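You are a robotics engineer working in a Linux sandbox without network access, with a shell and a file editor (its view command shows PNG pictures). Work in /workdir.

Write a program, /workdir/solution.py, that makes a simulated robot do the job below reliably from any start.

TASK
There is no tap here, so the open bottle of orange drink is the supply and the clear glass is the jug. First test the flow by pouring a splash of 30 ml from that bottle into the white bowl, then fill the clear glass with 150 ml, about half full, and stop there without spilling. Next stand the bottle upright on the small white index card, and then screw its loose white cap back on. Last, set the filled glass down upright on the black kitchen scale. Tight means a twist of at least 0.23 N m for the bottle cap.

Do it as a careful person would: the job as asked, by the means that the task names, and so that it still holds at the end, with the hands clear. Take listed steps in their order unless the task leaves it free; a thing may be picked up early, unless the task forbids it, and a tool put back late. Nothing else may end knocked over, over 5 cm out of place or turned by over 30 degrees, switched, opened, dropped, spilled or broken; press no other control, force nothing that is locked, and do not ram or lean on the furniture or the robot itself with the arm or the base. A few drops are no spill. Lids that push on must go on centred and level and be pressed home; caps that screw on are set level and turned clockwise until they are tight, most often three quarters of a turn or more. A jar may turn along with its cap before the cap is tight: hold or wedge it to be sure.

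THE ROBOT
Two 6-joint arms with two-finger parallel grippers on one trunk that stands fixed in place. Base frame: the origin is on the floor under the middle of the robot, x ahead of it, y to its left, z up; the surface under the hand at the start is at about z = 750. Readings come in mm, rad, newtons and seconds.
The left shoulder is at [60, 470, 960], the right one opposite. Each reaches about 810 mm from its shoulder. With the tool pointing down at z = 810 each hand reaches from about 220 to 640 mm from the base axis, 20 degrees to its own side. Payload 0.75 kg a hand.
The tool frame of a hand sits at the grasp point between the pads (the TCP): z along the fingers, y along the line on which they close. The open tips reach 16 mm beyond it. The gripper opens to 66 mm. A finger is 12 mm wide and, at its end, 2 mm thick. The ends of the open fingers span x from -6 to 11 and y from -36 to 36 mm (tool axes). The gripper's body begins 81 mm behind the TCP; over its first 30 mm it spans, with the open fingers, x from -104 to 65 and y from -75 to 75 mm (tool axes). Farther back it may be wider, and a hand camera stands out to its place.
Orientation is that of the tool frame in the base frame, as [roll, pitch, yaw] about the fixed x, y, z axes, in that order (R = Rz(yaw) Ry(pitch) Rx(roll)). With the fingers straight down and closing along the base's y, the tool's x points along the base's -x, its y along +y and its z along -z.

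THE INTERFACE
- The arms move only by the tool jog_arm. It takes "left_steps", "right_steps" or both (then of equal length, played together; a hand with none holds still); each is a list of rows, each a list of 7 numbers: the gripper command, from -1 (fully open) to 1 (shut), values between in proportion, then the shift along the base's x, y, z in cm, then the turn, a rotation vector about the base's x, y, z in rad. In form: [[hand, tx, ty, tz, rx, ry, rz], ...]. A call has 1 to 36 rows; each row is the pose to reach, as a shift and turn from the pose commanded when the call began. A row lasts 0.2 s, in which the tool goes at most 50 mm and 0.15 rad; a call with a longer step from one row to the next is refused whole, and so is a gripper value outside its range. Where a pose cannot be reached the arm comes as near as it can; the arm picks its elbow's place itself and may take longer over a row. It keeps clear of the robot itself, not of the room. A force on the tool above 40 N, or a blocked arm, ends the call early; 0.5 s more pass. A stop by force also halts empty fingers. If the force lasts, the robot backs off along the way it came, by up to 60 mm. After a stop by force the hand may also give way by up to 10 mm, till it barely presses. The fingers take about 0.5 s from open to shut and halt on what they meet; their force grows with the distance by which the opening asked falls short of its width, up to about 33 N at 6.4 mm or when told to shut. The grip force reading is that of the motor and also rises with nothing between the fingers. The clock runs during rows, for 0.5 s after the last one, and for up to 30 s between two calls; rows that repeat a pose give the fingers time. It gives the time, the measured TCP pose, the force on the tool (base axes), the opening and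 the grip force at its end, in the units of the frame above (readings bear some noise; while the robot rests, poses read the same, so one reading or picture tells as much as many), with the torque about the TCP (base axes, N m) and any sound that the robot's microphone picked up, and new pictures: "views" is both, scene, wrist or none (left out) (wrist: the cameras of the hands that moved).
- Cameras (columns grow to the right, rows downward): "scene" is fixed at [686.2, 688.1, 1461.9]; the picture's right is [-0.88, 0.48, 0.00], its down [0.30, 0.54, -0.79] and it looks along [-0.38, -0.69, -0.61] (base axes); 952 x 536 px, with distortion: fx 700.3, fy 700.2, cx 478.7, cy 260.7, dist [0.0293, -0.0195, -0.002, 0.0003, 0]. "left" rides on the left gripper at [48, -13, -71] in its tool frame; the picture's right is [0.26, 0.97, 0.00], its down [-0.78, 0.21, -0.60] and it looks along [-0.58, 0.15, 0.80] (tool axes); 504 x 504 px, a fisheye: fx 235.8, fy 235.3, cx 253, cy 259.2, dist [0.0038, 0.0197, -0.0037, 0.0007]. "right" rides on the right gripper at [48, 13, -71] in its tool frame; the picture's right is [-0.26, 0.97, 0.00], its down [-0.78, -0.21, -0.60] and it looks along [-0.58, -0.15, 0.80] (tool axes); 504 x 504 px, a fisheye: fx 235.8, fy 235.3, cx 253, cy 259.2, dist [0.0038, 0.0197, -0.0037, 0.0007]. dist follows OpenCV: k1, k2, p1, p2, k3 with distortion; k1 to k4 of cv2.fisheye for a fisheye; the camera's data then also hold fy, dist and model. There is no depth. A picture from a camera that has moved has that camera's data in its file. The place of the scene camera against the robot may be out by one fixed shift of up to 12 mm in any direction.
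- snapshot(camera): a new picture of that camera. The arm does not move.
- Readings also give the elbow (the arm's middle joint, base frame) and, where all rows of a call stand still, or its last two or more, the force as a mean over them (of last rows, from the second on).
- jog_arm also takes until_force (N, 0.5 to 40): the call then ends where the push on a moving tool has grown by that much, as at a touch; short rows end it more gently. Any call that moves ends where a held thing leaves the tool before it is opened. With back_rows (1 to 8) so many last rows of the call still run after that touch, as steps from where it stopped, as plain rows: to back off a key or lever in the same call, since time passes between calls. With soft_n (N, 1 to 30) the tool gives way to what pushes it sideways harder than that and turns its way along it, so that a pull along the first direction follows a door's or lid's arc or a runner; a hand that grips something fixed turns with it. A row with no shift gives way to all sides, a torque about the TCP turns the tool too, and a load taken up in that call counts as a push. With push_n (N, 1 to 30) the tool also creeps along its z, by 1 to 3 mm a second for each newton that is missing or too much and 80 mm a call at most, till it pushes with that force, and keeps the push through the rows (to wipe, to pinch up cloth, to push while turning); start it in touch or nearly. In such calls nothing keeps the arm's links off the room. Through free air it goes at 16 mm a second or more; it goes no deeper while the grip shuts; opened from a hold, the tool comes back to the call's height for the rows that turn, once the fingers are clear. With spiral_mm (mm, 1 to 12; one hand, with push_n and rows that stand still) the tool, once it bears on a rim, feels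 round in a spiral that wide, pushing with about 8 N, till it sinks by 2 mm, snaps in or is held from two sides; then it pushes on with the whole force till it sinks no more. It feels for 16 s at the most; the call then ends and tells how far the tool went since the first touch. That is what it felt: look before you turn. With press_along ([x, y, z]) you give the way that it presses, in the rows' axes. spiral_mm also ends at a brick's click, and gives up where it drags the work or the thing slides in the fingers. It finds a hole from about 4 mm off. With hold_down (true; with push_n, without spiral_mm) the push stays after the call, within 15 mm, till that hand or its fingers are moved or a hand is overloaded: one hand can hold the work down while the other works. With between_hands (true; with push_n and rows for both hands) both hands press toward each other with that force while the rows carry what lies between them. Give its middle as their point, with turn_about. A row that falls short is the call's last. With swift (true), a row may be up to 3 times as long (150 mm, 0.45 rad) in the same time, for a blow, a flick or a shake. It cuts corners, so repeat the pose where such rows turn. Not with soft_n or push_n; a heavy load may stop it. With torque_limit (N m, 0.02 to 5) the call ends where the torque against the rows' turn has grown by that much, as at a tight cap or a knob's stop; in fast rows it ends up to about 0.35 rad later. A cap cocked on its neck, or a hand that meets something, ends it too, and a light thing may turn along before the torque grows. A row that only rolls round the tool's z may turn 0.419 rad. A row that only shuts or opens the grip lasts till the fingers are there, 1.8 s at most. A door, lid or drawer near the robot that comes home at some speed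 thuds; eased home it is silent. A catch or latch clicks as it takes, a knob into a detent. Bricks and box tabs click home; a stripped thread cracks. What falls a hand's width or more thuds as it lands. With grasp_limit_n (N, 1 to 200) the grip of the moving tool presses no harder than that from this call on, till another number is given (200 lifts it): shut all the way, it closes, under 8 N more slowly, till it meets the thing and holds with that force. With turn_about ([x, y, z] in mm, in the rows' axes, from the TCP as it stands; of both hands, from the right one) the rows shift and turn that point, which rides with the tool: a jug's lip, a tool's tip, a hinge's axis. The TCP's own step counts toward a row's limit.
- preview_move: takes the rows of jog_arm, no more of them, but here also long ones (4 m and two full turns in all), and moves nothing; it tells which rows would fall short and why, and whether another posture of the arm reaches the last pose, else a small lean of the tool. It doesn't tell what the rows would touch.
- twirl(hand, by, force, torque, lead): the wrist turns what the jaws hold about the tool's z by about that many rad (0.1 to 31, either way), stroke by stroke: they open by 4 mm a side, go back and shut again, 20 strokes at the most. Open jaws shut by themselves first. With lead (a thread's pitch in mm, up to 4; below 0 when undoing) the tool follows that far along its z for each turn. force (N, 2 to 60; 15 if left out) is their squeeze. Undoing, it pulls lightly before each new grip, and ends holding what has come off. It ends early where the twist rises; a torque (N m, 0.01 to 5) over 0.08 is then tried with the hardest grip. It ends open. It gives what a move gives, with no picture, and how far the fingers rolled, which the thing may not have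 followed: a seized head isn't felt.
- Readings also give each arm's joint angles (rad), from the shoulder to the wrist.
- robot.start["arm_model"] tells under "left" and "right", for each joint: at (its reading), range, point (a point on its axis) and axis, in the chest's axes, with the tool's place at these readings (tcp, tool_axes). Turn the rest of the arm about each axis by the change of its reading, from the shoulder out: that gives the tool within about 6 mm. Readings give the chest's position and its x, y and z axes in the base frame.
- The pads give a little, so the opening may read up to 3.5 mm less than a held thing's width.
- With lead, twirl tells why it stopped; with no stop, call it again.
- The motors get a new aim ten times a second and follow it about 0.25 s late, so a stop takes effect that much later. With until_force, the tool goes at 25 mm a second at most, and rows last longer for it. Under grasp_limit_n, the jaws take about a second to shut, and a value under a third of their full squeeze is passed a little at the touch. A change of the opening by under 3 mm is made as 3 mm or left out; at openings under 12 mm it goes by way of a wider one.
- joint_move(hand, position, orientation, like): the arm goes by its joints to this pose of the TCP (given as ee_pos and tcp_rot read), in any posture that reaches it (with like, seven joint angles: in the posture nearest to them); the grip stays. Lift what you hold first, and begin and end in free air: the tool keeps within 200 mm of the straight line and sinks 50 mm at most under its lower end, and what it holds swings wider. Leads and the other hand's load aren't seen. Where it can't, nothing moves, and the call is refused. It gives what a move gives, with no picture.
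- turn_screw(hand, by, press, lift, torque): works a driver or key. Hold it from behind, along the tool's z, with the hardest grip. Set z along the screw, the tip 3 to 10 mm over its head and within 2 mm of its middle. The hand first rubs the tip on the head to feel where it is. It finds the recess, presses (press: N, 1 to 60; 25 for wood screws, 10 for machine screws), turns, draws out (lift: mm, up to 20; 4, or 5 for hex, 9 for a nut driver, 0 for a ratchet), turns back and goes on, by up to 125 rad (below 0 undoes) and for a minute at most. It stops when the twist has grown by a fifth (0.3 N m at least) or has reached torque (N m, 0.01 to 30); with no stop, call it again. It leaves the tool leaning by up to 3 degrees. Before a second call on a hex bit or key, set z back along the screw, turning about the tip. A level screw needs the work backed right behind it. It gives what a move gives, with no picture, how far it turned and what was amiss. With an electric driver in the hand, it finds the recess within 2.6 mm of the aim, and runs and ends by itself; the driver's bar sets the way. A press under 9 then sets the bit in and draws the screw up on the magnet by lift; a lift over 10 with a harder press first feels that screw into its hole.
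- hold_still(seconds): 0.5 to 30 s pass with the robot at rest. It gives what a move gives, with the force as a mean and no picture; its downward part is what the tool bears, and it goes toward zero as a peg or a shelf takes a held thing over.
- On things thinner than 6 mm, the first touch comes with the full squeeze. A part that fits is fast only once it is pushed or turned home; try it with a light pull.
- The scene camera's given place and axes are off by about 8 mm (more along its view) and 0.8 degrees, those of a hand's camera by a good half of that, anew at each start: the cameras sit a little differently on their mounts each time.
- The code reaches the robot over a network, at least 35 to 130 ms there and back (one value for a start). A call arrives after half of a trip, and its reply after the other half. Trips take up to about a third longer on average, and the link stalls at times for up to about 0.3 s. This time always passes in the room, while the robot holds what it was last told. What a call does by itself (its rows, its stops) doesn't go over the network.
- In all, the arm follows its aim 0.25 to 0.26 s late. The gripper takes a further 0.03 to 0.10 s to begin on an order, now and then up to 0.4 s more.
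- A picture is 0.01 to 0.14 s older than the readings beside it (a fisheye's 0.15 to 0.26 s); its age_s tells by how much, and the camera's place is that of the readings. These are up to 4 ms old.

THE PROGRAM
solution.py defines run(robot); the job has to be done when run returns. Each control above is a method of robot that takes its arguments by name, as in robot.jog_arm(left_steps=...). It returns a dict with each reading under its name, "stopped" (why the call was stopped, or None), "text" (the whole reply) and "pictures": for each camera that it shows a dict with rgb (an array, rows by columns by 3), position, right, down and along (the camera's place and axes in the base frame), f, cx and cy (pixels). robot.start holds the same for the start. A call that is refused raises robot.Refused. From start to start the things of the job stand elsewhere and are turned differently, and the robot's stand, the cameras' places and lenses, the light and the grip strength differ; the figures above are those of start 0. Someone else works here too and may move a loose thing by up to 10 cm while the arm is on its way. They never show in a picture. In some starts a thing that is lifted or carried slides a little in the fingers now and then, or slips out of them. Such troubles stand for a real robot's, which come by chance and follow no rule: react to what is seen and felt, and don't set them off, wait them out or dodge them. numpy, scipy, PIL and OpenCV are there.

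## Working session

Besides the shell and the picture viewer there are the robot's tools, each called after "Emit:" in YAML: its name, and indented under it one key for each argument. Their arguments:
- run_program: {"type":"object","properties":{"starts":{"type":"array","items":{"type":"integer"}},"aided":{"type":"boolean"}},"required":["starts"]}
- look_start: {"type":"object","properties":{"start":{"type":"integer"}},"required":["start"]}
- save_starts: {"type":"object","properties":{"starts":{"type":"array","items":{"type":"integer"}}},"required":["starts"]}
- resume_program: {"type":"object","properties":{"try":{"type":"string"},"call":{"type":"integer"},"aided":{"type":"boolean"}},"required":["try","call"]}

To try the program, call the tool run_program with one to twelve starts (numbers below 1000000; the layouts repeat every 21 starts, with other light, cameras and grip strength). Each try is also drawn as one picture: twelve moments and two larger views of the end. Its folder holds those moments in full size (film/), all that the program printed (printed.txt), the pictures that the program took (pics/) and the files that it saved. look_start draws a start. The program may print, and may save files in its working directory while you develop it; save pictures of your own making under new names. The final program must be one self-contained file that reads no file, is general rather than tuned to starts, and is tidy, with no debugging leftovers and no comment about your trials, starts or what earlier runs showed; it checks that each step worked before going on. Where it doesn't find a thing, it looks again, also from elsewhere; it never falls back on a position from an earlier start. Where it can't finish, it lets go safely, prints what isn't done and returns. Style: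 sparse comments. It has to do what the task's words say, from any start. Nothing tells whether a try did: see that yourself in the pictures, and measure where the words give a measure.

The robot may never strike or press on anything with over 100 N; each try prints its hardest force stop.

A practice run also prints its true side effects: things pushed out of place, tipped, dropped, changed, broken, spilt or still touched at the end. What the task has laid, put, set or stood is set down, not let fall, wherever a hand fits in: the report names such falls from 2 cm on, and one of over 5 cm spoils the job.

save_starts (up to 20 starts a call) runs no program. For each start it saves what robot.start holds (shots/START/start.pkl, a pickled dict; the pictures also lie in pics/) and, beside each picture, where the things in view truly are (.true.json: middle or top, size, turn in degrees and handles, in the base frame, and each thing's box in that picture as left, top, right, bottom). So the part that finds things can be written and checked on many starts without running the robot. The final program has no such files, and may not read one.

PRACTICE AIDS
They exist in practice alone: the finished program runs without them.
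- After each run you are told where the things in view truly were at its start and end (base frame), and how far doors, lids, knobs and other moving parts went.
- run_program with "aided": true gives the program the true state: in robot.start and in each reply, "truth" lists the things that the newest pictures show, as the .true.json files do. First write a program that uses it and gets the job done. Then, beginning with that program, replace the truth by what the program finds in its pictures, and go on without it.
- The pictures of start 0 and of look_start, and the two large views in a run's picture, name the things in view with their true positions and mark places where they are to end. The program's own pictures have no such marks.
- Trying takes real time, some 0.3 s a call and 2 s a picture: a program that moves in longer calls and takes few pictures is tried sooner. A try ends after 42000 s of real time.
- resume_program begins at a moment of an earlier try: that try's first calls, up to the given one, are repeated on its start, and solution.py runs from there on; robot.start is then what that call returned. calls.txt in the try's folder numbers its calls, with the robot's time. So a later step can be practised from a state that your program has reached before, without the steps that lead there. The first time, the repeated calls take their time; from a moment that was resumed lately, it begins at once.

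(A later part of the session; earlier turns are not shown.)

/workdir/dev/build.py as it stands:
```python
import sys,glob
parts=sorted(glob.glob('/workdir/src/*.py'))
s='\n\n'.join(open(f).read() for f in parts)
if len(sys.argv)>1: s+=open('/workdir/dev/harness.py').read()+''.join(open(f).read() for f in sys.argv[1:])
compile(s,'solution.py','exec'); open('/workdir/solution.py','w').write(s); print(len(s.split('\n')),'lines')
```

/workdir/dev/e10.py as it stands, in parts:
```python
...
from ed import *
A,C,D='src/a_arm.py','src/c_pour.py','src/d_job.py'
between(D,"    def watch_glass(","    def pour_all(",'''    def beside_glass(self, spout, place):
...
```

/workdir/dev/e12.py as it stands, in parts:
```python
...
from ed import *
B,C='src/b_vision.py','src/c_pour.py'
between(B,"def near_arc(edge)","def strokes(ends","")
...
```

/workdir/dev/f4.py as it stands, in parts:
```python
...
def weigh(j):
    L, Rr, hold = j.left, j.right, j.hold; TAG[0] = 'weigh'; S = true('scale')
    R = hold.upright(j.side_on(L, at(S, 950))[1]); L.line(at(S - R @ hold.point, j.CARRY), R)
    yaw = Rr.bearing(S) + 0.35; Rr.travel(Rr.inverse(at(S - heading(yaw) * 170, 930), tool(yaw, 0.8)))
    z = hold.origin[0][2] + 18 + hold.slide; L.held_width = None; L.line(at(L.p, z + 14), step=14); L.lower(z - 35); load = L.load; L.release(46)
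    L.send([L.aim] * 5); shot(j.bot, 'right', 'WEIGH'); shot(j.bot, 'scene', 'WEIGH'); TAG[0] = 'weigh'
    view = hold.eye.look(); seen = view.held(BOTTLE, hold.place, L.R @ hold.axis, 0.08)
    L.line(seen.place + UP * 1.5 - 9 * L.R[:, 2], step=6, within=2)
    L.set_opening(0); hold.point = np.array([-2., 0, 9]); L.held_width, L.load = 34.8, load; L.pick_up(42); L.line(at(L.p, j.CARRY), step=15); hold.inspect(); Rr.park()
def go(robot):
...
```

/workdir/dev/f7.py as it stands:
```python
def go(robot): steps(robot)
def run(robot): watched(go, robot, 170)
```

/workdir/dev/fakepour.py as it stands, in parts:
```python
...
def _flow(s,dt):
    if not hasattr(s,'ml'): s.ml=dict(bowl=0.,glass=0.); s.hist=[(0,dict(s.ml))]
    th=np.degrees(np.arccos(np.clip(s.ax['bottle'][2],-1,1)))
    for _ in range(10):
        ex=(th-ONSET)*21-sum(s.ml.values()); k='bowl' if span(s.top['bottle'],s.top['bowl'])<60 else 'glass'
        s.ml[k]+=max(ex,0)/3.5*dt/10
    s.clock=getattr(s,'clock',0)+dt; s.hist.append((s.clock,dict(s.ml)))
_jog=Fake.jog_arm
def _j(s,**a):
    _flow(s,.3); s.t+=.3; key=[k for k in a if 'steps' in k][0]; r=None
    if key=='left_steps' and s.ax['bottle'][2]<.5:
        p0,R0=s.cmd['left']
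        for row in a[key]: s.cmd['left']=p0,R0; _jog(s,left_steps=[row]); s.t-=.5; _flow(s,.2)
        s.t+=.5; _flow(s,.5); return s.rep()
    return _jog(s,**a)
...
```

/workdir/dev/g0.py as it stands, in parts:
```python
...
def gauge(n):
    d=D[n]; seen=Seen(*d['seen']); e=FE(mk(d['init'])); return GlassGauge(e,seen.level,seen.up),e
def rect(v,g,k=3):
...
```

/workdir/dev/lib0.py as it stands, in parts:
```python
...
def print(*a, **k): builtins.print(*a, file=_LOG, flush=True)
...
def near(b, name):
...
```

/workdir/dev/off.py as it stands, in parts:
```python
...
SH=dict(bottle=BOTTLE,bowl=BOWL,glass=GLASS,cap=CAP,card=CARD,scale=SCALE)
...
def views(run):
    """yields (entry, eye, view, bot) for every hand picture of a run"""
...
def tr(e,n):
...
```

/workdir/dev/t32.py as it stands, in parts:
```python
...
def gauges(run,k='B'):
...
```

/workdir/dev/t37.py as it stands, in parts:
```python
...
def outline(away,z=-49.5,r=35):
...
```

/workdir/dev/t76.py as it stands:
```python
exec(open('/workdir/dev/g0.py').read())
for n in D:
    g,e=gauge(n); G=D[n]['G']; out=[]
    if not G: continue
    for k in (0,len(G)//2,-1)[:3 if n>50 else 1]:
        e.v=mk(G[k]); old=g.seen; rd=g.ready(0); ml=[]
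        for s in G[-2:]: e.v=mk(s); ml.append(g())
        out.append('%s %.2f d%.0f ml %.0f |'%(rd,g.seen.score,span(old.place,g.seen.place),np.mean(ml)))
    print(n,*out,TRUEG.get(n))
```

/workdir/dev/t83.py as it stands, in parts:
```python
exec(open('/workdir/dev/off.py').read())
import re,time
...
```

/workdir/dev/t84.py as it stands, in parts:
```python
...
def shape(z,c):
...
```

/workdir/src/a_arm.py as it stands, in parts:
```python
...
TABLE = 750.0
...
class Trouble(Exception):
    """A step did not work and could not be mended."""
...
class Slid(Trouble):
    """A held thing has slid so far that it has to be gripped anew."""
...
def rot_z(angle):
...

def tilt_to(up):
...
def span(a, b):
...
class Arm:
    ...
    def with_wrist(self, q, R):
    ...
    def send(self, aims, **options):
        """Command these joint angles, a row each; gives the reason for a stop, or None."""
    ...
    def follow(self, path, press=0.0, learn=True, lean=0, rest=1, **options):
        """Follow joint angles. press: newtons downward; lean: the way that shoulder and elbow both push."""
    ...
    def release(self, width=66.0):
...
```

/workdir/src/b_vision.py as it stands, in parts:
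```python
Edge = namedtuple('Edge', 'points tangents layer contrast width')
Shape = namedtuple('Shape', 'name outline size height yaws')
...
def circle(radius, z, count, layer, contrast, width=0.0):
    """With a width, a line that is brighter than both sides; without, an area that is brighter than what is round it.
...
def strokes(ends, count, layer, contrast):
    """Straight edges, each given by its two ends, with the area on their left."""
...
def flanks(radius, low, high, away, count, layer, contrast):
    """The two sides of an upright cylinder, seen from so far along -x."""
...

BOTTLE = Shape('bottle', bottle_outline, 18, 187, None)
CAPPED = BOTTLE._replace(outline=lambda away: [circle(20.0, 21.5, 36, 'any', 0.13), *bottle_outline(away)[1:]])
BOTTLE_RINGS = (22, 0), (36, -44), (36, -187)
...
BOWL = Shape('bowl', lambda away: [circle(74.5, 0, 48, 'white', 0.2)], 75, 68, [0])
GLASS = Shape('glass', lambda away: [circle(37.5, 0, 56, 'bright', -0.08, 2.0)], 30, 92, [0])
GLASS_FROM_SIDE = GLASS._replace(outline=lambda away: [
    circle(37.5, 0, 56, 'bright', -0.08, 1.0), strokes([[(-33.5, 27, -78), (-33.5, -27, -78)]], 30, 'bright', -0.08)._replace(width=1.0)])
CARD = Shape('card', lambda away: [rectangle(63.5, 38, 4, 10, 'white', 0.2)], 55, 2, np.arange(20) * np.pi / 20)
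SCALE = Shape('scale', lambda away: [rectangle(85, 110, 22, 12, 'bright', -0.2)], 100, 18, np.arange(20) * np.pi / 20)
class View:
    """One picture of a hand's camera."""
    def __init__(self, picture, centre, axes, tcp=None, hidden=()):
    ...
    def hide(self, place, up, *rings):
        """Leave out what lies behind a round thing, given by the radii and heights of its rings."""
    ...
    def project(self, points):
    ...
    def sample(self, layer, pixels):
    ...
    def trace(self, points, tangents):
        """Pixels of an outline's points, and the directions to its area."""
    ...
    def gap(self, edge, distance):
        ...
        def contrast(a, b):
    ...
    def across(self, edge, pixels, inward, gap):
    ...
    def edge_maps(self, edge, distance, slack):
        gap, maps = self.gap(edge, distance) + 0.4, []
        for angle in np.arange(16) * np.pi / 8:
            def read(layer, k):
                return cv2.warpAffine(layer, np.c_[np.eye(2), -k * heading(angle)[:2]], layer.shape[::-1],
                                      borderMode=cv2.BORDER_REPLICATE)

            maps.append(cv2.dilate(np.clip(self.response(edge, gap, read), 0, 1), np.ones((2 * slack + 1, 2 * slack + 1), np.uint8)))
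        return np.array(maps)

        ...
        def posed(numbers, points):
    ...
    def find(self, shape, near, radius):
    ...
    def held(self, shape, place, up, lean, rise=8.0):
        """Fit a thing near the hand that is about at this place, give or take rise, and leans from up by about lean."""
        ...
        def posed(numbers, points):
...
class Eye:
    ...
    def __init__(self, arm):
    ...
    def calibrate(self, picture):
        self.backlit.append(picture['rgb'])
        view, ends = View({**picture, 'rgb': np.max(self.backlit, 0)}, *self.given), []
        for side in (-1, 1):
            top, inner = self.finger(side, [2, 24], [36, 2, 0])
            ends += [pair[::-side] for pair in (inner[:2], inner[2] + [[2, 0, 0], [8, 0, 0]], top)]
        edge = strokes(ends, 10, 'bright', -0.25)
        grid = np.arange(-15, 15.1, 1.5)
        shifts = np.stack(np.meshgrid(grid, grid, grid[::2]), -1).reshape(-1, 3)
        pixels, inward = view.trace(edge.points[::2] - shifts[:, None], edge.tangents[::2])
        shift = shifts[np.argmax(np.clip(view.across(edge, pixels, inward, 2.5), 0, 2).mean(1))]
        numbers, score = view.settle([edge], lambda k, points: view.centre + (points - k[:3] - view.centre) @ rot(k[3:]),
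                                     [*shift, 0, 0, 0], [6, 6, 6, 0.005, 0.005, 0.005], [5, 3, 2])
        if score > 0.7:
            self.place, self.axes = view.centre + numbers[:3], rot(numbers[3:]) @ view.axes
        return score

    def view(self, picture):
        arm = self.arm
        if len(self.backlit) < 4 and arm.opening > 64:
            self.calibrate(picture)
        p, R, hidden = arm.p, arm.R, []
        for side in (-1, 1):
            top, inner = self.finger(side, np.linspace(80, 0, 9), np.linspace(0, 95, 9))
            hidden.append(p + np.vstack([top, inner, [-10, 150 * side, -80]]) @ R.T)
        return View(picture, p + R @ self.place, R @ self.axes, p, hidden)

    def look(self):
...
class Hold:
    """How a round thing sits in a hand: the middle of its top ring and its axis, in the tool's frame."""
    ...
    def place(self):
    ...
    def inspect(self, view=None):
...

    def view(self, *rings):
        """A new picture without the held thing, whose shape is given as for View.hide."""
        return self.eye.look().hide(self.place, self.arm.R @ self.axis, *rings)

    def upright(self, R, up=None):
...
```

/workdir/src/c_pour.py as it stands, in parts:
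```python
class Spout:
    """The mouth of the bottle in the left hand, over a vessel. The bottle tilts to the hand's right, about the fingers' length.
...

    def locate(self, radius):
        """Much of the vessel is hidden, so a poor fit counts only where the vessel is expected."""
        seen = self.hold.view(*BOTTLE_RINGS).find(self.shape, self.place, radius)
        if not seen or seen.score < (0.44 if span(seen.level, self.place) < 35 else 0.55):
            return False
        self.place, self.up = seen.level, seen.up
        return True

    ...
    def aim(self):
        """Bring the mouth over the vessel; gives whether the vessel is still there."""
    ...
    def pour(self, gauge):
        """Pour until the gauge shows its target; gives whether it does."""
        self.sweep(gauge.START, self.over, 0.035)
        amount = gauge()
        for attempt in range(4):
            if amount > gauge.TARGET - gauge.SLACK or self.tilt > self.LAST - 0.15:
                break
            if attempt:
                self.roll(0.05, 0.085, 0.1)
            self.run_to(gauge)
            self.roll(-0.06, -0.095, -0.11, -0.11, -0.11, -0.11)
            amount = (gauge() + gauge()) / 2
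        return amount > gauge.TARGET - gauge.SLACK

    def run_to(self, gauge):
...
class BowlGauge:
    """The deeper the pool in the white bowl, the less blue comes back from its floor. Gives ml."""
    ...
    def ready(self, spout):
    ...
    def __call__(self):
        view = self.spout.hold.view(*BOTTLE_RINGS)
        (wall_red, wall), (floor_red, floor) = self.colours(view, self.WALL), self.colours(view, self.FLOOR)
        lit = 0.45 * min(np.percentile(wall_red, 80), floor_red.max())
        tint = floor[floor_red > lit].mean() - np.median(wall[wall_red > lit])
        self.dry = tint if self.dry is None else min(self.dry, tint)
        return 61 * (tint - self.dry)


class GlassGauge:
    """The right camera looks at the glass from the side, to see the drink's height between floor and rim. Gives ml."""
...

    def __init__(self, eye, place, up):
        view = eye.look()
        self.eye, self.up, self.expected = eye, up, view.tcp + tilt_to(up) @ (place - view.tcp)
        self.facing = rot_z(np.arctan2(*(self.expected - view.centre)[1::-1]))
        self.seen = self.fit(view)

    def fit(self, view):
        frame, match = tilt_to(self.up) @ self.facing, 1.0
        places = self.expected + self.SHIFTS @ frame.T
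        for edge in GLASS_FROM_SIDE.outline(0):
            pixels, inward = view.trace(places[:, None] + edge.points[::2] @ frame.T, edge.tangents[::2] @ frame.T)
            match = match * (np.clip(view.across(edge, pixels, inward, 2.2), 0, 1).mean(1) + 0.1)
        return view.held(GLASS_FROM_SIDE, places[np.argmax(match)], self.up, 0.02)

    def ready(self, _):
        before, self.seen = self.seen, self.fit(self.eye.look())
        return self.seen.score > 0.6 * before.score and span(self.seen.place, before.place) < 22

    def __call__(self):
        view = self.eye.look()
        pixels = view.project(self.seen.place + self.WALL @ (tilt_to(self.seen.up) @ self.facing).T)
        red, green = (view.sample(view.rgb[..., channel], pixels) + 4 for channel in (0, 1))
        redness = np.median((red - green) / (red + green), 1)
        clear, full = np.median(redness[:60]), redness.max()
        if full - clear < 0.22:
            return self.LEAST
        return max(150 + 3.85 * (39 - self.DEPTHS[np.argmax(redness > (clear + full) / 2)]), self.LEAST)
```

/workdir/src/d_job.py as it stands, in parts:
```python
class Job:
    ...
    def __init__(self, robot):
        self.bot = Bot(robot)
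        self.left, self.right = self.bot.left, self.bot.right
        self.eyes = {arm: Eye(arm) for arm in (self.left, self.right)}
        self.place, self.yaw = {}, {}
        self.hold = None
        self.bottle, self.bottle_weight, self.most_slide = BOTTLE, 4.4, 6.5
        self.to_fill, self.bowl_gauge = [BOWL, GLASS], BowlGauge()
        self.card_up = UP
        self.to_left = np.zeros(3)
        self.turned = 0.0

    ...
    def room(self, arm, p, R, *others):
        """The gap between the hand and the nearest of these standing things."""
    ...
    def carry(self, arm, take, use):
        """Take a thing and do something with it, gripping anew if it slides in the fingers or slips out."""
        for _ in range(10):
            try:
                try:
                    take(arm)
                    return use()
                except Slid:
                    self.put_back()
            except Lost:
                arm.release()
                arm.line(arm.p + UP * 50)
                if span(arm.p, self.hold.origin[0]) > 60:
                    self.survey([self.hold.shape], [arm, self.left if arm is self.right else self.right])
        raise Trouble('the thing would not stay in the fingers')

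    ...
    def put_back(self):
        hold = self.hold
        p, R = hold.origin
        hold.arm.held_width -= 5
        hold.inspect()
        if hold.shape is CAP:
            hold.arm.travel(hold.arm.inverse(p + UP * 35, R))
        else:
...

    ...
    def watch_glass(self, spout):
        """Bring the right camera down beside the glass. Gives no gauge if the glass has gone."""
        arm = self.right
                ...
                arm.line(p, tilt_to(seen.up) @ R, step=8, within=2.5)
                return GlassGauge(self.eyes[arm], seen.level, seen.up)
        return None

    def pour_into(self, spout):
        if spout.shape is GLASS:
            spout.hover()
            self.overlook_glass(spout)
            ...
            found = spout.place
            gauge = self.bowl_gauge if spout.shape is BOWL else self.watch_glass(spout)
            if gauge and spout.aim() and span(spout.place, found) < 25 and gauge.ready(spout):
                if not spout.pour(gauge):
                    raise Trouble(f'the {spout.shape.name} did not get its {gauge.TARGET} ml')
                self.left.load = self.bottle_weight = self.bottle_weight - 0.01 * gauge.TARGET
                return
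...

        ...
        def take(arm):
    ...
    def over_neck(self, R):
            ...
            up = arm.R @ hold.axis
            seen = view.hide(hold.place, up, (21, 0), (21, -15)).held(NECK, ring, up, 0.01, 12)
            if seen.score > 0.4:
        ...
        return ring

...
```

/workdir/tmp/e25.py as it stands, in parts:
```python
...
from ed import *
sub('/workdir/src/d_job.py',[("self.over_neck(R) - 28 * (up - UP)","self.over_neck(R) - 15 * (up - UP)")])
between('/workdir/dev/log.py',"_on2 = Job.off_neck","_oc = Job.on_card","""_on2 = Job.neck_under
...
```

```bash
cd /workdir; cp -r src old/src_pre29; cat dev/ed.py; cat > dev/e13.py <<'E'
def sub(f,a,b):
    p='/workdir/src/'+f; s=open(p).read(); assert s.count(a)==1,(f,a,s.count(a)); open(p,'w').write(s.replace(a,b))
sub('b_vision.py','''GLASS_FROM_SIDE = GLASS._replace(outline=lambda away: [
    circle(37.5, 0, 56, 'bright', -0.08, 1.0), strokes([[(-33.5, 27, -78), (-33.5, -27, -78)]], 30, 'bright', -0.08)._replace(width=1.0)])
''','''DRY_GLASS = glass_from_side(-78, 'bright', -0.08, 1.0)
WET_GLASS = glass_from_side(-75, 'drink', 0.12, 0.0)
''')
sub('b_vision.py','''BOTTLE = Shape(''','''def glass_from_side(z, layer, contrast, width):
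    """The rim, and the line of the floor or the drink's lower edge."""
    floor = strokes([[(-33.5, 27, z), (-33.5, -27, z)]], 30, layer, contrast)._replace(width=width)
    return GLASS._replace(outline=lambda away: [circle(37.5, 0, 56, 'bright', -0.08, 1.0), floor])


BOTTLE = Shape(''')
sub('b_vision.py','''@ view.axes
        return score
''','''@ view.axes
''')
sub('b_vision.py','''    def view(self, *rings):
        """A new picture without the held thing, whose shape is given as for View.hide."""
        return self.eye.look().hide(self.place, self.arm.R @ self.axis, *rings)
''','''    def hidden(self, view, *rings):
        """This picture without the held thing, whose shape is given as for View.hide."""
        return view.hide(self.place, self.arm.R @ self.axis, *rings)
''')
sub('d_job.py','''            hold.inspect()
            seen = hold.view((41, 0), (37, -92)).find(SCALE, scale, 110)''','''            view = hold.eye.look()
            hold.inspect(view)
            seen = hold.hidden(view, (41, 0), (37, -92)).find(SCALE, scale, 110)''')
sub('d_job.py','''            seen = view.hide(hold.place, up, (21, 0), (21, -15)).held(''','''            seen = hold.hidden(view, (21, 0), (21, -15)).held(''')
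sub('c_pour.py','''    def locate(self, radius):
        """Much of the vessel is hidden, so a poor fit counts only where the vessel is expected."""
        seen = self.hold.view(*BOTTLE_RINGS).find(self.shape, self.place, radius)
''','''    def check_grip(self, view):
        """The tilted bottle's weight can lever its neck round between the pads."""
        hold, R = self.hold, self.arm.R
        seen = view.held(BOTTLE, hold.place, R @ hold.axis, 0.08)
        if seen.score > 0.5 and (seen.up @ R[:, 1] < -0.14 or (seen.place - self.arm.p) @ R[:, 0] < -12.5):
            raise Slid('the bottle has turned in the fingers')

    def locate(self, radius):
        """Much of the vessel is hidden, so a poor fit counts only where the vessel is expected."""
        view = self.hold.eye.look()
        self.check_grip(view)
        seen = self.hold.hidden(view, *BOTTLE_RINGS).find(self.shape, self.place, radius)
''')
sub('c_pour.py','''        view = self.spout.hold.view(*BOTTLE_RINGS)
''','''        hold = self.spout.hold
        view = hold.hidden(hold.eye.look(), *BOTTLE_RINGS)
''')
sub('c_pour.py','''"""Pour until the gauge shows its target; gives whether it does."""''','''"""Pour until the gauge shows its target. Gives what it shows."""''')
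sub('c_pour.py','''        return amount > gauge.TARGET - gauge.SLACK
''','''        if amount < gauge.TARGET - gauge.SLACK:
            raise Slid(f'the bottle did not tilt enough to give {gauge.TARGET} ml')
        return amount
''')
sub('c_pour.py','''    def __init__(self, eye, place, up):
        view = eye.look()
        self.eye, self.up, self.expected = eye, up, view.tcp + tilt_to(up) @ (place - view.tcp)
        self.facing = rot_z(np.arctan2(*(self.expected - view.centre)[1::-1]))
        self.seen = self.fit(view)

    def fit(self, view):
        frame, match = tilt_to(self.up) @ self.facing, 1.0
        places = self.expected + self.SHIFTS @ frame.T
        for edge in GLASS_FROM_SIDE.outline(0):
            pixels, inward = view.trace(places[:, None] + edge.points[::2] @ frame.T, edge.tangents[::2] @ frame.T)
            match = match * (np.clip(view.across(edge, pixels, inward, 2.2), 0, 1).mean(1) + 0.1)
        return view.held(GLASS_FROM_SIDE, places[np.argmax(match)], self.up, 0.02)
''','''    def __init__(self, eye):
        self.eye, self.wet = eye, False
        self.up = self.expected = self.facing = self.seen = None

    def face(self, place, up):
        view = self.eye.look()
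        self.up, self.expected = up, view.tcp + tilt_to(up) @ (place - view.tcp)
        self.facing = rot_z(np.arctan2(*(self.expected - view.centre)[1::-1]))
        self.seen = self.fit(view)

    def fit_as(self, shape, view):
        frame, match = tilt_to(self.up) @ self.facing, 1.0
        places = self.expected + self.SHIFTS @ frame.T
        for edge in shape.outline(0):
            pixels, inward = view.trace(places[:, None] + edge.points[::2] @ frame.T, edge.tangents[::2] @ frame.T)
            match = match * (np.clip(view.across(edge, pixels, inward, 2.2), 0, 1).mean(1) + 0.1)
        return view.held(shape, places[np.argmax(match)], self.up, 0.02)

    def fit(self, view):
        return max((self.fit_as(shape, view) for shape in (DRY_GLASS, WET_GLASS)[:1 + self.wet]), key=lambda seen: seen.score)
''')
sub('c_pour.py','''            return self.LEAST
        return max(''','''            return self.LEAST
        self.wet = True
        return max(''')
sub('d_job.py','''        self.to_fill, self.bowl_gauge = [BOWL, GLASS], BowlGauge()
''','''        self.to_fill = [BOWL, GLASS]
        self.gauges = {'bowl': BowlGauge(), 'glass': GlassGauge(self.eyes[self.right])}
''')
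sub('d_job.py','''Gives no gauge if the glass has gone."""''','''Gives whether the glass is still there."""''')
sub('d_job.py','''                return GlassGauge(self.eyes[arm], seen.level, seen.up)
        return None
''','''                self.gauges['glass'].face(seen.level, seen.up)
                return True
        return False
''')
sub('d_job.py','''    def pour_into(self, spout):
        if spout.shape is GLASS:''','''    def pour_into(self, spout):
        gauge = self.gauges[spout.shape.name]
        if spout.shape is GLASS:''')
sub('d_job.py','''            gauge = self.bowl_gauge if spout.shape is BOWL else self.watch_glass(spout)
            if gauge and spout.aim() and span(spout.place, found) < 25 and gauge.ready(spout):
                if not spout.pour(gauge):
                    raise Trouble(f'the {spout.shape.name} did not get its {gauge.TARGET} ml')
''','''            watched = spout.shape is BOWL or self.watch_glass(spout)
            if watched and spout.aim() and span(spout.place, found) < 25 and gauge.ready(spout):
                print(f'The {spout.shape.name} holds about {spout.pour(gauge):.0f} ml.')
''')
sub('d_job.py','''        for _ in range(10):
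            try:
                try:
                    take(arm)
                    return use()
                except Slid:
                    self.put_back()
            except Lost:
                arm.release()''','''        for _ in range(10):
            try:
                try:
                    take(arm)
                    return use()
                except Slid as trouble:
                    print(f'Gripping anew, as {trouble}.')
                    self.put_back()
            except Lost as trouble:
                print(f'Looking for the {self.hold.shape.name}, as {trouble}.')
                arm.release()''')
sub('d_job.py','''raise Trouble('the thing would not stay in the fingers')''','''raise Trouble(f'gripping the {self.hold.shape.name} anew did not help')''')
E
python3 dev/e13.py; sed -i 's/^GlassGauge.fit=.*/GlassGauge.fit=lambda s,view:FV().find(GLASS)/' dev/fakepour.py; sed -i 's/return GlassGauge(e,seen.level,seen.up),e/g=GlassGauge(e); g.face(seen.level,seen.up); return g,e/' dev/g0.py; grep -n "hold.view\|\.view(" src/*.py; timeout 500 python3 dev/t76.py
```

```text
def sub(path, pairs):
    s=open(path).read()
    for a,b in pairs:
        assert s.count(a)==1,(path,s.count(a),a[:60])
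        s=s.replace(a,b)
    open(path,'w').write(s)
def between(path,a,b,new):
    s=open(path).read(); i,j=s.index(a),s.index(b,s.index(a)); open(path,'w').write(s[:i]+new+s[j:])
src/b_vision.py:302:        return self.view(self.arm.bot.call('snapshot', camera=self.arm.name)['pictures'][self.arm.name])
57 True 0.40 d3 ml 133 | True 0.60 d8 ml 128 | True 0.52 d5 ml 129 | None
58 True 0.58 d2 ml 140 | True 0.66 d1 ml 141 | True 0.53 d2 ml 137 | None
59 True 0.27 d5 ml 156 | True 0.51 d10 ml 148 | True 0.46 d3 ml 144 | 150
60 True 0.46 d2 ml 139 | True 0.56 d1 ml 140 | True 0.50 d1 ml 140 | 141
61 True 0.56 d1 ml 129 | True 0.65 d1 ml 125 | True 0.58 d1 ml 126 | 131
62 True 0.61 d4 ml 134 | True 0.63 d3 ml 133 | True 0.55 d2 ml 129 | 138
66 True 0.27 d22 ml 107 | False 0.46 d23 ml 110 | True 0.53 d5 ml 105 | 109
67 True 0.63 d4 ml 126 | True 0.56 d4 ml 127 | True 0.52 d6 ml 128 | 133
69 True 0.42 d3 ml 136 | True 0.55 d3 ml 138 | True 0.48 d1 ml 132 | 140
72 True 0.62 d1 ml 142 | True 0.71 d1 ml 141 | True 0.61 d1 ml 146 | 150
73 True 0.56 d2 ml 137 | True 0.68 d3 ml 132 | True 0.60 d1 ml 133 | 136
0 True 0.61 d1 ml 40 | None
1 True 0.57 d1 ml 40 | None
2 True 0.44 d1 ml 40 | None
4 True 0.42 d1 ml 40 | None
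7 True 0.58 d2 ml 40 | None
9 True 0.60 d1 ml 40 | None
11 True 0.61 d1 ml 40 | None
12 True 0.50 d5 ml 40 | None
19 True 0.46 d2 ml 40 | None
20 True 0.51 d3 ml 40 | None
25 True 0.40 d1 ml 40 | None
```

```bash
cd /workdir; sed -i 's/span(self.seen.place, before.place) < 22/span(self.seen.place, before.place) < 30/' src/c_pour.py; python3 dev/build.py; python3 -m pyflakes solution.py 2>&1 | head; python3 - <<'E'
import ast,re
s=open('/workdir/solution.py').read(); t=ast.parse(s)
names=set()
for n in ast.walk(t):
    if isinstance(n,(ast.FunctionDef,ast.ClassDef)): names.add(n.name)
    if isinstance(n,ast.Name) and isinstance(n.ctx,ast.Store): names.add(n.id)
    if isinstance(n,ast.Attribute) and isinstance(n.ctx,ast.Store): names.add(n.attr)
    if isinstance(n,ast.arg): names.add(n.arg)
print([n for n in names if len(re.findall(r'\b'+n+r'\b',s))<2])
print(max(map(len,s.split('\n'))),sum(len(l)>130 for l in s.split('\n')), s.count('#'))
E
grep -n "options" solution.py; grep -n "GlassGauge\|watch_glass" dev/log.py dev/wb.py | cut -c1-120; python3 dev/build.py dev/log.py dev/f7.py; cd tmp && python3 ../dev/fake.py $(seq 0 20) | grep -v holds | cut -c1-160 | head -40
```

```text
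1632 lines
python3.13: No module named pyflakes
[]
141 7 6
179:    def send(self, aims, **options):
191:            reply = self.bot.call('jog_arm', **{f'{self.name}_steps': steps}, **options)
214:    def follow(self, path, press=0.0, learn=True, lean=0, rest=1, **options):
229:        stopped = self.send(aims + aims[-1:] * rest, **options)
274:    def swing(self, q, step=0.11, shape=np.array, **options):
279:            stopped = self.follow(path, **options)
384:    def set_opening(self, width, **options):
386:        self.send([self.aim] * 4, **options)
dev/log.py:9:for _n in ('survey', 'take_bottle', 'hoist_bottle', 'put_back', 'stand_bottle', 'onto_card', 'take_cap', 'h
dev/log.py:90:_gauged(BowlGauge); _gauged(GlassGauge)
1763 lines
[27, 154] wet s 28 0 504 turn 4.77 pour:5gl
[27, 156] wet s 28 1 509 turn 4.76 pour:5gl
  !! pour stand 224 129 ['steps', 'pour', 'pour_all', 'pour_into', 'search', 'sweep', '_c3', '_j']
[26, 149] wet s 25 2 487 turn 4.76 pour:11gl
[26, 155] wet s 26 3 476 turn 4.76 pour:6gl seat_cap:9hands
[28, 154] wet s 28 4 534 turn 4.76 pour:5gl
[26, 155] wet s 27 5 490 turn 4.76 pour:5gl
[26, 155] wet s 27 6 501 turn 4.76 pour:5gl
[25, 150] wet s 25 7 476 turn 4.75 pour:8gl seat_cap:7hands tighten_:12hands
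[28, 155] wet s 28 8 506 turn 4.76 pour:5gl
[28, 155] wet s 28 9 538 turn 4.76 pour:5gl seat_cap:12hands
[27, 155] wet s 28 10 484 turn 4.76 pour:6gl seat_cap:9hands
[27, 155] wet s 29 11 533 turn 4.76 pour:5gl seat_cap:10hands
[27, 154] wet s 29 12 533 turn 4.76 pour:5gl
[26, 155] wet s 27 13 475 turn 4.76 pour:6gl
[25, 156] wet s 26 14 497 turn 4.76 pour:6gl
[26, 154] wet s 27 15 468 turn 4.76 pour:6gl seat_cap:10hands
[27, 155] wet s 27 16 476 turn 4.76 pour:6gl
[26, 155] wet s 27 17 483 turn 4.76 pour:5gl seat_cap:9hands
[27, 154] wet s 28 18 469 turn 4.76 pour:6gl
  !! pour right range [ 1.08  0.49  0.76 -0.    1.91  1.07] 0.0 582 ['steps', 'pour', 'park', 'travel', 'draw_in', 'stretch', 'swing', 'take_over', '_c3', 'join
[26, 150] wet s 26 19 473 turn 4.76 pour:11gl
[25, 156] wet s 26 20 533 turn 4.76 pour:5gl
```

```bash
cd /workdir; cat > dev/e14.py <<'E'
exec(open('/workdir/dev/e13.py').read().split("sub('b_vision")[0])
sub('a_arm.py','def send(self, aims, **options)','def send(self, aims)')
sub('a_arm.py',"steps}, **options)","steps})")
sub('a_arm.py',"rest=1, **options)","rest=1)")
sub('a_arm.py',"* rest, **options)","* rest)")
sub('a_arm.py',"shape=np.array, **options)","shape=np.array, lean=0)")
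sub('a_arm.py',"self.follow(path, **options)","self.follow(path, lean=lean)")
sub('a_arm.py',"width, **options)","width)")
sub('a_arm.py',"* 4, **options)","* 4)")
sub('c_pour.py','''        if amount < gauge.TARGET - gauge.SLACK:
            raise Slid(f'the bottle did not tilt enough to give {gauge.TARGET} ml')
''','')
sub('d_job.py','''                print(f'The {spout.shape.name} holds about {spout.pour(gauge):.0f} ml.')
''','''                amount = spout.pour(gauge)
                print(f'The {spout.shape.name} holds about {amount:.0f} ml.')
                if amount < gauge.TARGET - gauge.SLACK:
                    self.short_pours += 1
                    raise (Slid if self.short_pours < 2 else Trouble)('the bottle gave too little')
''')
sub('d_job.py','''        self.to_fill = [BOWL, GLASS]
''','''        self.to_fill, self.short_pours = [BOWL, GLASS], 0
''')
E
python3 dev/e14.py; python3 dev/build.py; awk 'length>128 {print FILENAME": "FNR": "$0}' src/*.py
```

```text
1634 lines
src/a_arm.py: 364:             self.follow([self.with_wrist(q - [0, rise, 0, 0, 0, 0], R) for rise in (0.01, 0.025, 0.04, 0.05)], learn=False, lean=-1)
src/b_vision.py: 12:     return Edge(np.c_[radius * np.cos(a), radius * np.sin(a), 0 * a + z], np.c_[-np.sin(a), np.cos(a), 0 * a], layer, contrast, width)
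src/b_vision.py: 39:     return [circle(19.4, 0, 40, 'white', 0.08, 4.0), circle(35, -49.5, 28, 'any', 0.13), flanks(35, -78, -54, away, 4, 'any', 0.13),
src/b_vision.py: 119:             value = np.hypot(*(contrast(read(self.layers[name], gap), read(self.layers[name], -gap)) for name in ('bright', 'pale')))
src/b_vision.py: 142:         places = places[(np.hypot(*(places - near).T[:2]) < radius + 0.04 * distance) & (np.abs(places[:, 2] - near[2]) < slack)]
src/b_vision.py: 175:             maps.append(cv2.dilate(np.clip(self.response(edge, gap, read), 0, 1), np.ones((2 * slack + 1, 2 * slack + 1), np.uint8)))
src/b_vision.py: 227:             top = self.sample(self.layers['white'], self.project(posed(numbers, np.vstack([k * edges[0].points for k in (0.2, 0.45, 0.7)]))))
src/b_vision.py: 325:         seen = (view or self.eye.look()).held(self.shape, self.place, arm.R @ self.axis, 0.08 if self.shape.name == 'bottle' else 0.03)
src/d_job.py: 89:         return min(arm.room(p, R, self.place[name], radius, TABLE + top) for name in others for radius, top in self.BODIES[name])
```

```bash
cd /workdir; cat > dev/e15.py <<'E'
exec(open('/workdir/dev/e13.py').read().split("sub('b_vision")[0])
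sub('a_arm.py','''            self.follow([self.with_wrist(q - [0, rise, 0, 0, 0, 0], R) for rise in (0.01, 0.025, 0.04, 0.05)], learn=False, lean=-1)
''','''            trial = [self.with_wrist(q - [0, rise, 0, 0, 0, 0], R) for rise in (0.01, 0.025, 0.04, 0.05)]
            self.follow(trial, learn=False, lean=-1)
''')
sub('b_vision.py','''    return Edge(np.c_[radius * np.cos(a), radius * np.sin(a), 0 * a + z], np.c_[-np.sin(a), np.cos(a), 0 * a], layer, contrast, width)
''','''    points = np.c_[radius * np.cos(a), radius * np.sin(a), 0 * a + z]
    return Edge(points, np.c_[-np.sin(a), np.cos(a), 0 * a], layer, contrast, width)
''')
sub('b_vision.py','''circle(35, -49.5, 28, 'any', 0.13), flanks(35, -78, -54, away, 4, 'any', 0.13),
            flanks(35, -99, -87, away, 4, 'drink', 0.12), flanks(''','''circle(35, -49.5, 28, 'any', 0.13),
            flanks(35, -78, -54, away, 4, 'any', 0.13), flanks(35, -99, -87, away, 4, 'drink', 0.12),
            flanks(''')
sub('b_vision.py','''            value = np.hypot(*(contrast(read(self.layers[name], gap), read(self.layers[name], -gap)) for name in ('bright', 'pale')))
''','''            layers = self.layers['bright'], self.layers['pale']
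            value = np.hypot(*(contrast(read(layer, gap), read(layer, -gap)) for layer in layers))
''')
sub('b_vision.py','''        places = places[(np.hypot(*(places - near).T[:2]) < radius + 0.04 * distance) & (np.abs(places[:, 2] - near[2]) < slack)]
''','''        places = places[np.abs(places[:, 2] - near[2]) < slack]
        places = places[np.hypot(*(places - near).T[:2]) < radius + 0.04 * distance]
''')
sub('b_vision.py','''        gap, maps = self.gap(edge, distance) + 0.4, []
''','''        gap, kernel, maps = self.gap(edge, distance) + 0.4, np.ones((2 * slack + 1, 2 * slack + 1), np.uint8), []
''')
sub('b_vision.py',''', 0, 1), np.ones((2 * slack + 1, 2 * slack + 1), np.uint8)))''',''', 0, 1), kernel))''')
sub('b_vision.py','''            top = self.sample(self.layers['white'], self.project(posed(numbers, np.vstack([k * edges[0].points for k in (0.2, 0.45, 0.7)]))))
''','''            inside = np.vstack([k * edges[0].points for k in (0.2, 0.45, 0.7)])
            top = self.sample(self.layers['white'], self.project(posed(numbers, inside)))
''')
sub('b_vision.py','''        arm = self.arm
        seen = (view or self.eye.look()).held(self.shape, self.place, arm.R @ self.axis, 0.08 if self.shape.name == 'bottle' else 0.03)
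''','''        arm, lean = self.arm, 0.08 if self.shape.name == 'bottle' else 0.03
        seen = (view or self.eye.look()).held(self.shape, self.place, arm.R @ self.axis, lean)
''')
sub('d_job.py','''        return min(arm.room(p, R, self.place[name], radius, TABLE + top) for name in others for radius, top in self.BODIES[name])
''','''        return min(arm.room(p, R, self.place[name], radius, TABLE + top)
                   for name in others for radius, top in self.BODIES[name])
''')
E
python3 dev/e15.py; python3 dev/build.py dev/log.py dev/f7.py; (cd tmp && python3 ../dev/fake.py 0 4 9 17 | grep -v holds | cut -c1-160 | head); cat > dev/t85.py <<'E'
exec(open('/workdir/dev/off.py').read())
# exercise the real vision code on logged views, incl. the grip check
import io
for run in sys.argv[1:]:
    done=set(); out=[]
    for e,eye,v,b in views(run):
        if e['tag']=='survey':
            for n in ('bottle','bowl','glass','cap','card','scale'):
                if n not in done and tr(e,n) is not None and span(tr(e,n),v.centre)<220:
                    s=v.find(SH[n],tr(e,n),100); done.add(n); out.append(f'{n} {s.score:.2f} {span(s.level,tr(e,n)):.0f}' if s else n+' none')
        a=b.left
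        if e['tag']=='pour' and eye.arm is a and abs(a.R[2,1])>.8 and 30<a.opening<40:
            h=Hold.__new__(Hold); h.arm=a; h.eye=eye; h.shape=BOTTLE; h.point=np.array([-5,.7,8.5]); h.axis=np.array([.997,0,-.07])
            sp=Spout.__new__(Spout); sp.hold,sp.arm=h,a
            try: sp.check_grip(v); out.append('.')
            except Slid: out.append('SLID')
    print(run,*out,flush=True)
E
timeout 550 python3 dev/t85.py $(cd runs; ls -d 027_* 024_start{4,8,25,7,9,1} 023_start{25,36,41,45})
```

```text
1772 lines
[27, 154] wet s 29 0 504 turn 4.77 pour:5gl
[27, 150] wet s 27 4 533 turn 4.76 pour:7gl
[27, 155] wet s 28 9 538 turn 4.76 pour:5gl seat_cap:12hands
[27, 148] wet s 27 17 482 turn 4.76 pour:8gl seat_cap:9hands
023_start25 bowl 0.99 11 . . . . . cap 0.98 22
023_start36 bowl 0.82 11 glass 0.94 16 scale 0.71 9 . . . . . cap 1.00 14 card 0.92 11
023_start41 bowl 1.00 16 . . . . . . cap 0.99 32 card 1.00 16 bottle 0.57 64 glass 0.95 14
023_start45 bowl 0.98 14 glass 0.96 17 scale 0.68 16 . . bottle 0.52 126 cap 0.60 13 card 0.68 15
024_start1 bowl 0.96 10 cap 0.99 15 card 1.00 13 . . . . bottle 0.79 7
024_start25 bowl 0.99 10 . . . . . cap 0.98 21 bottle 0.32 31 card 0.70 9
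024_start4 bowl 0.99 9 . . . . . cap 0.97 24
024_start7 bowl 0.81 4 . . . . cap 0.80 30
024_start8 bowl 0.93 8 cap 1.00 34 card 1.00 23 scale 0.93 4 bottle 0.44 21 . . .
024_start9 bowl 0.72 19 cap 0.98 19 scale 0.75 16 card 0.93 13 . . . . . . . . . .
027_start57 bowl 0.87 9 glass 0.99 16 scale 0.76 5 . . . . . . cap 0.97 14 card 0.91 12
027_start58 bowl 1.00 15 . . . . . cap 1.00 18 card 0.99 8 scale 0.53 11 glass 0.90 20
027_start59 bowl 0.73 5 scale 0.64 5 cap 0.78 20 glass 0.98 9 card 0.71 9 . . . . . . . . . . . . . . . . . . . .
027_start60 bowl 0.84 4 . . . . . cap 0.99 26 card 1.00 22 scale 0.98 12
027_start61 bowl 0.82 22 scale 0.84 11 . . . . . . . cap 0.94 8 card 1.00 14
027_start62 bowl 1.00 15 . . . . . cap 0.99 29 card 1.00 15
027_start64 bowl 0.94 12 cap 0.97 19 card 1.00 18 SLID . bottle none scale 0.88 4
027_start66 bowl 0.99 12 glass 0.97 18 scale 0.68 18 . . . . . cap 0.75 18
027_start67 bowl 0.99 12 cap 1.00 16 . . . . . .
027_start69 bowl 1.00 3 . . . . . . cap 0.98 30 card 1.00 9 scale 0.77 11
027_start72 bowl 0.72 16 cap 0.98 19 scale 0.77 14 card 0.92 11 . . . . . . .
027_start73 bowl 0.92 7 . . . . . . cap 0.98 24 scale 0.92 3
```

```bash
cd /workdir; python3 dev/build.py; cp solution.py old/sol29.py; tail -15 solution.py
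```

```text
1641 lines
                    arm.release()
                    arm.park()


def run(robot):
    job = Job(robot)
    steps = list(job.steps())
    for index, (_, step) in enumerate(steps):
        try:
            step()
        except Trouble as trouble:
            job.give_up()
            print(f'Stopped, as {trouble}. Not done:', '; '.join(name for name, _ in steps[index:]))
            return
    print('Done.')
```

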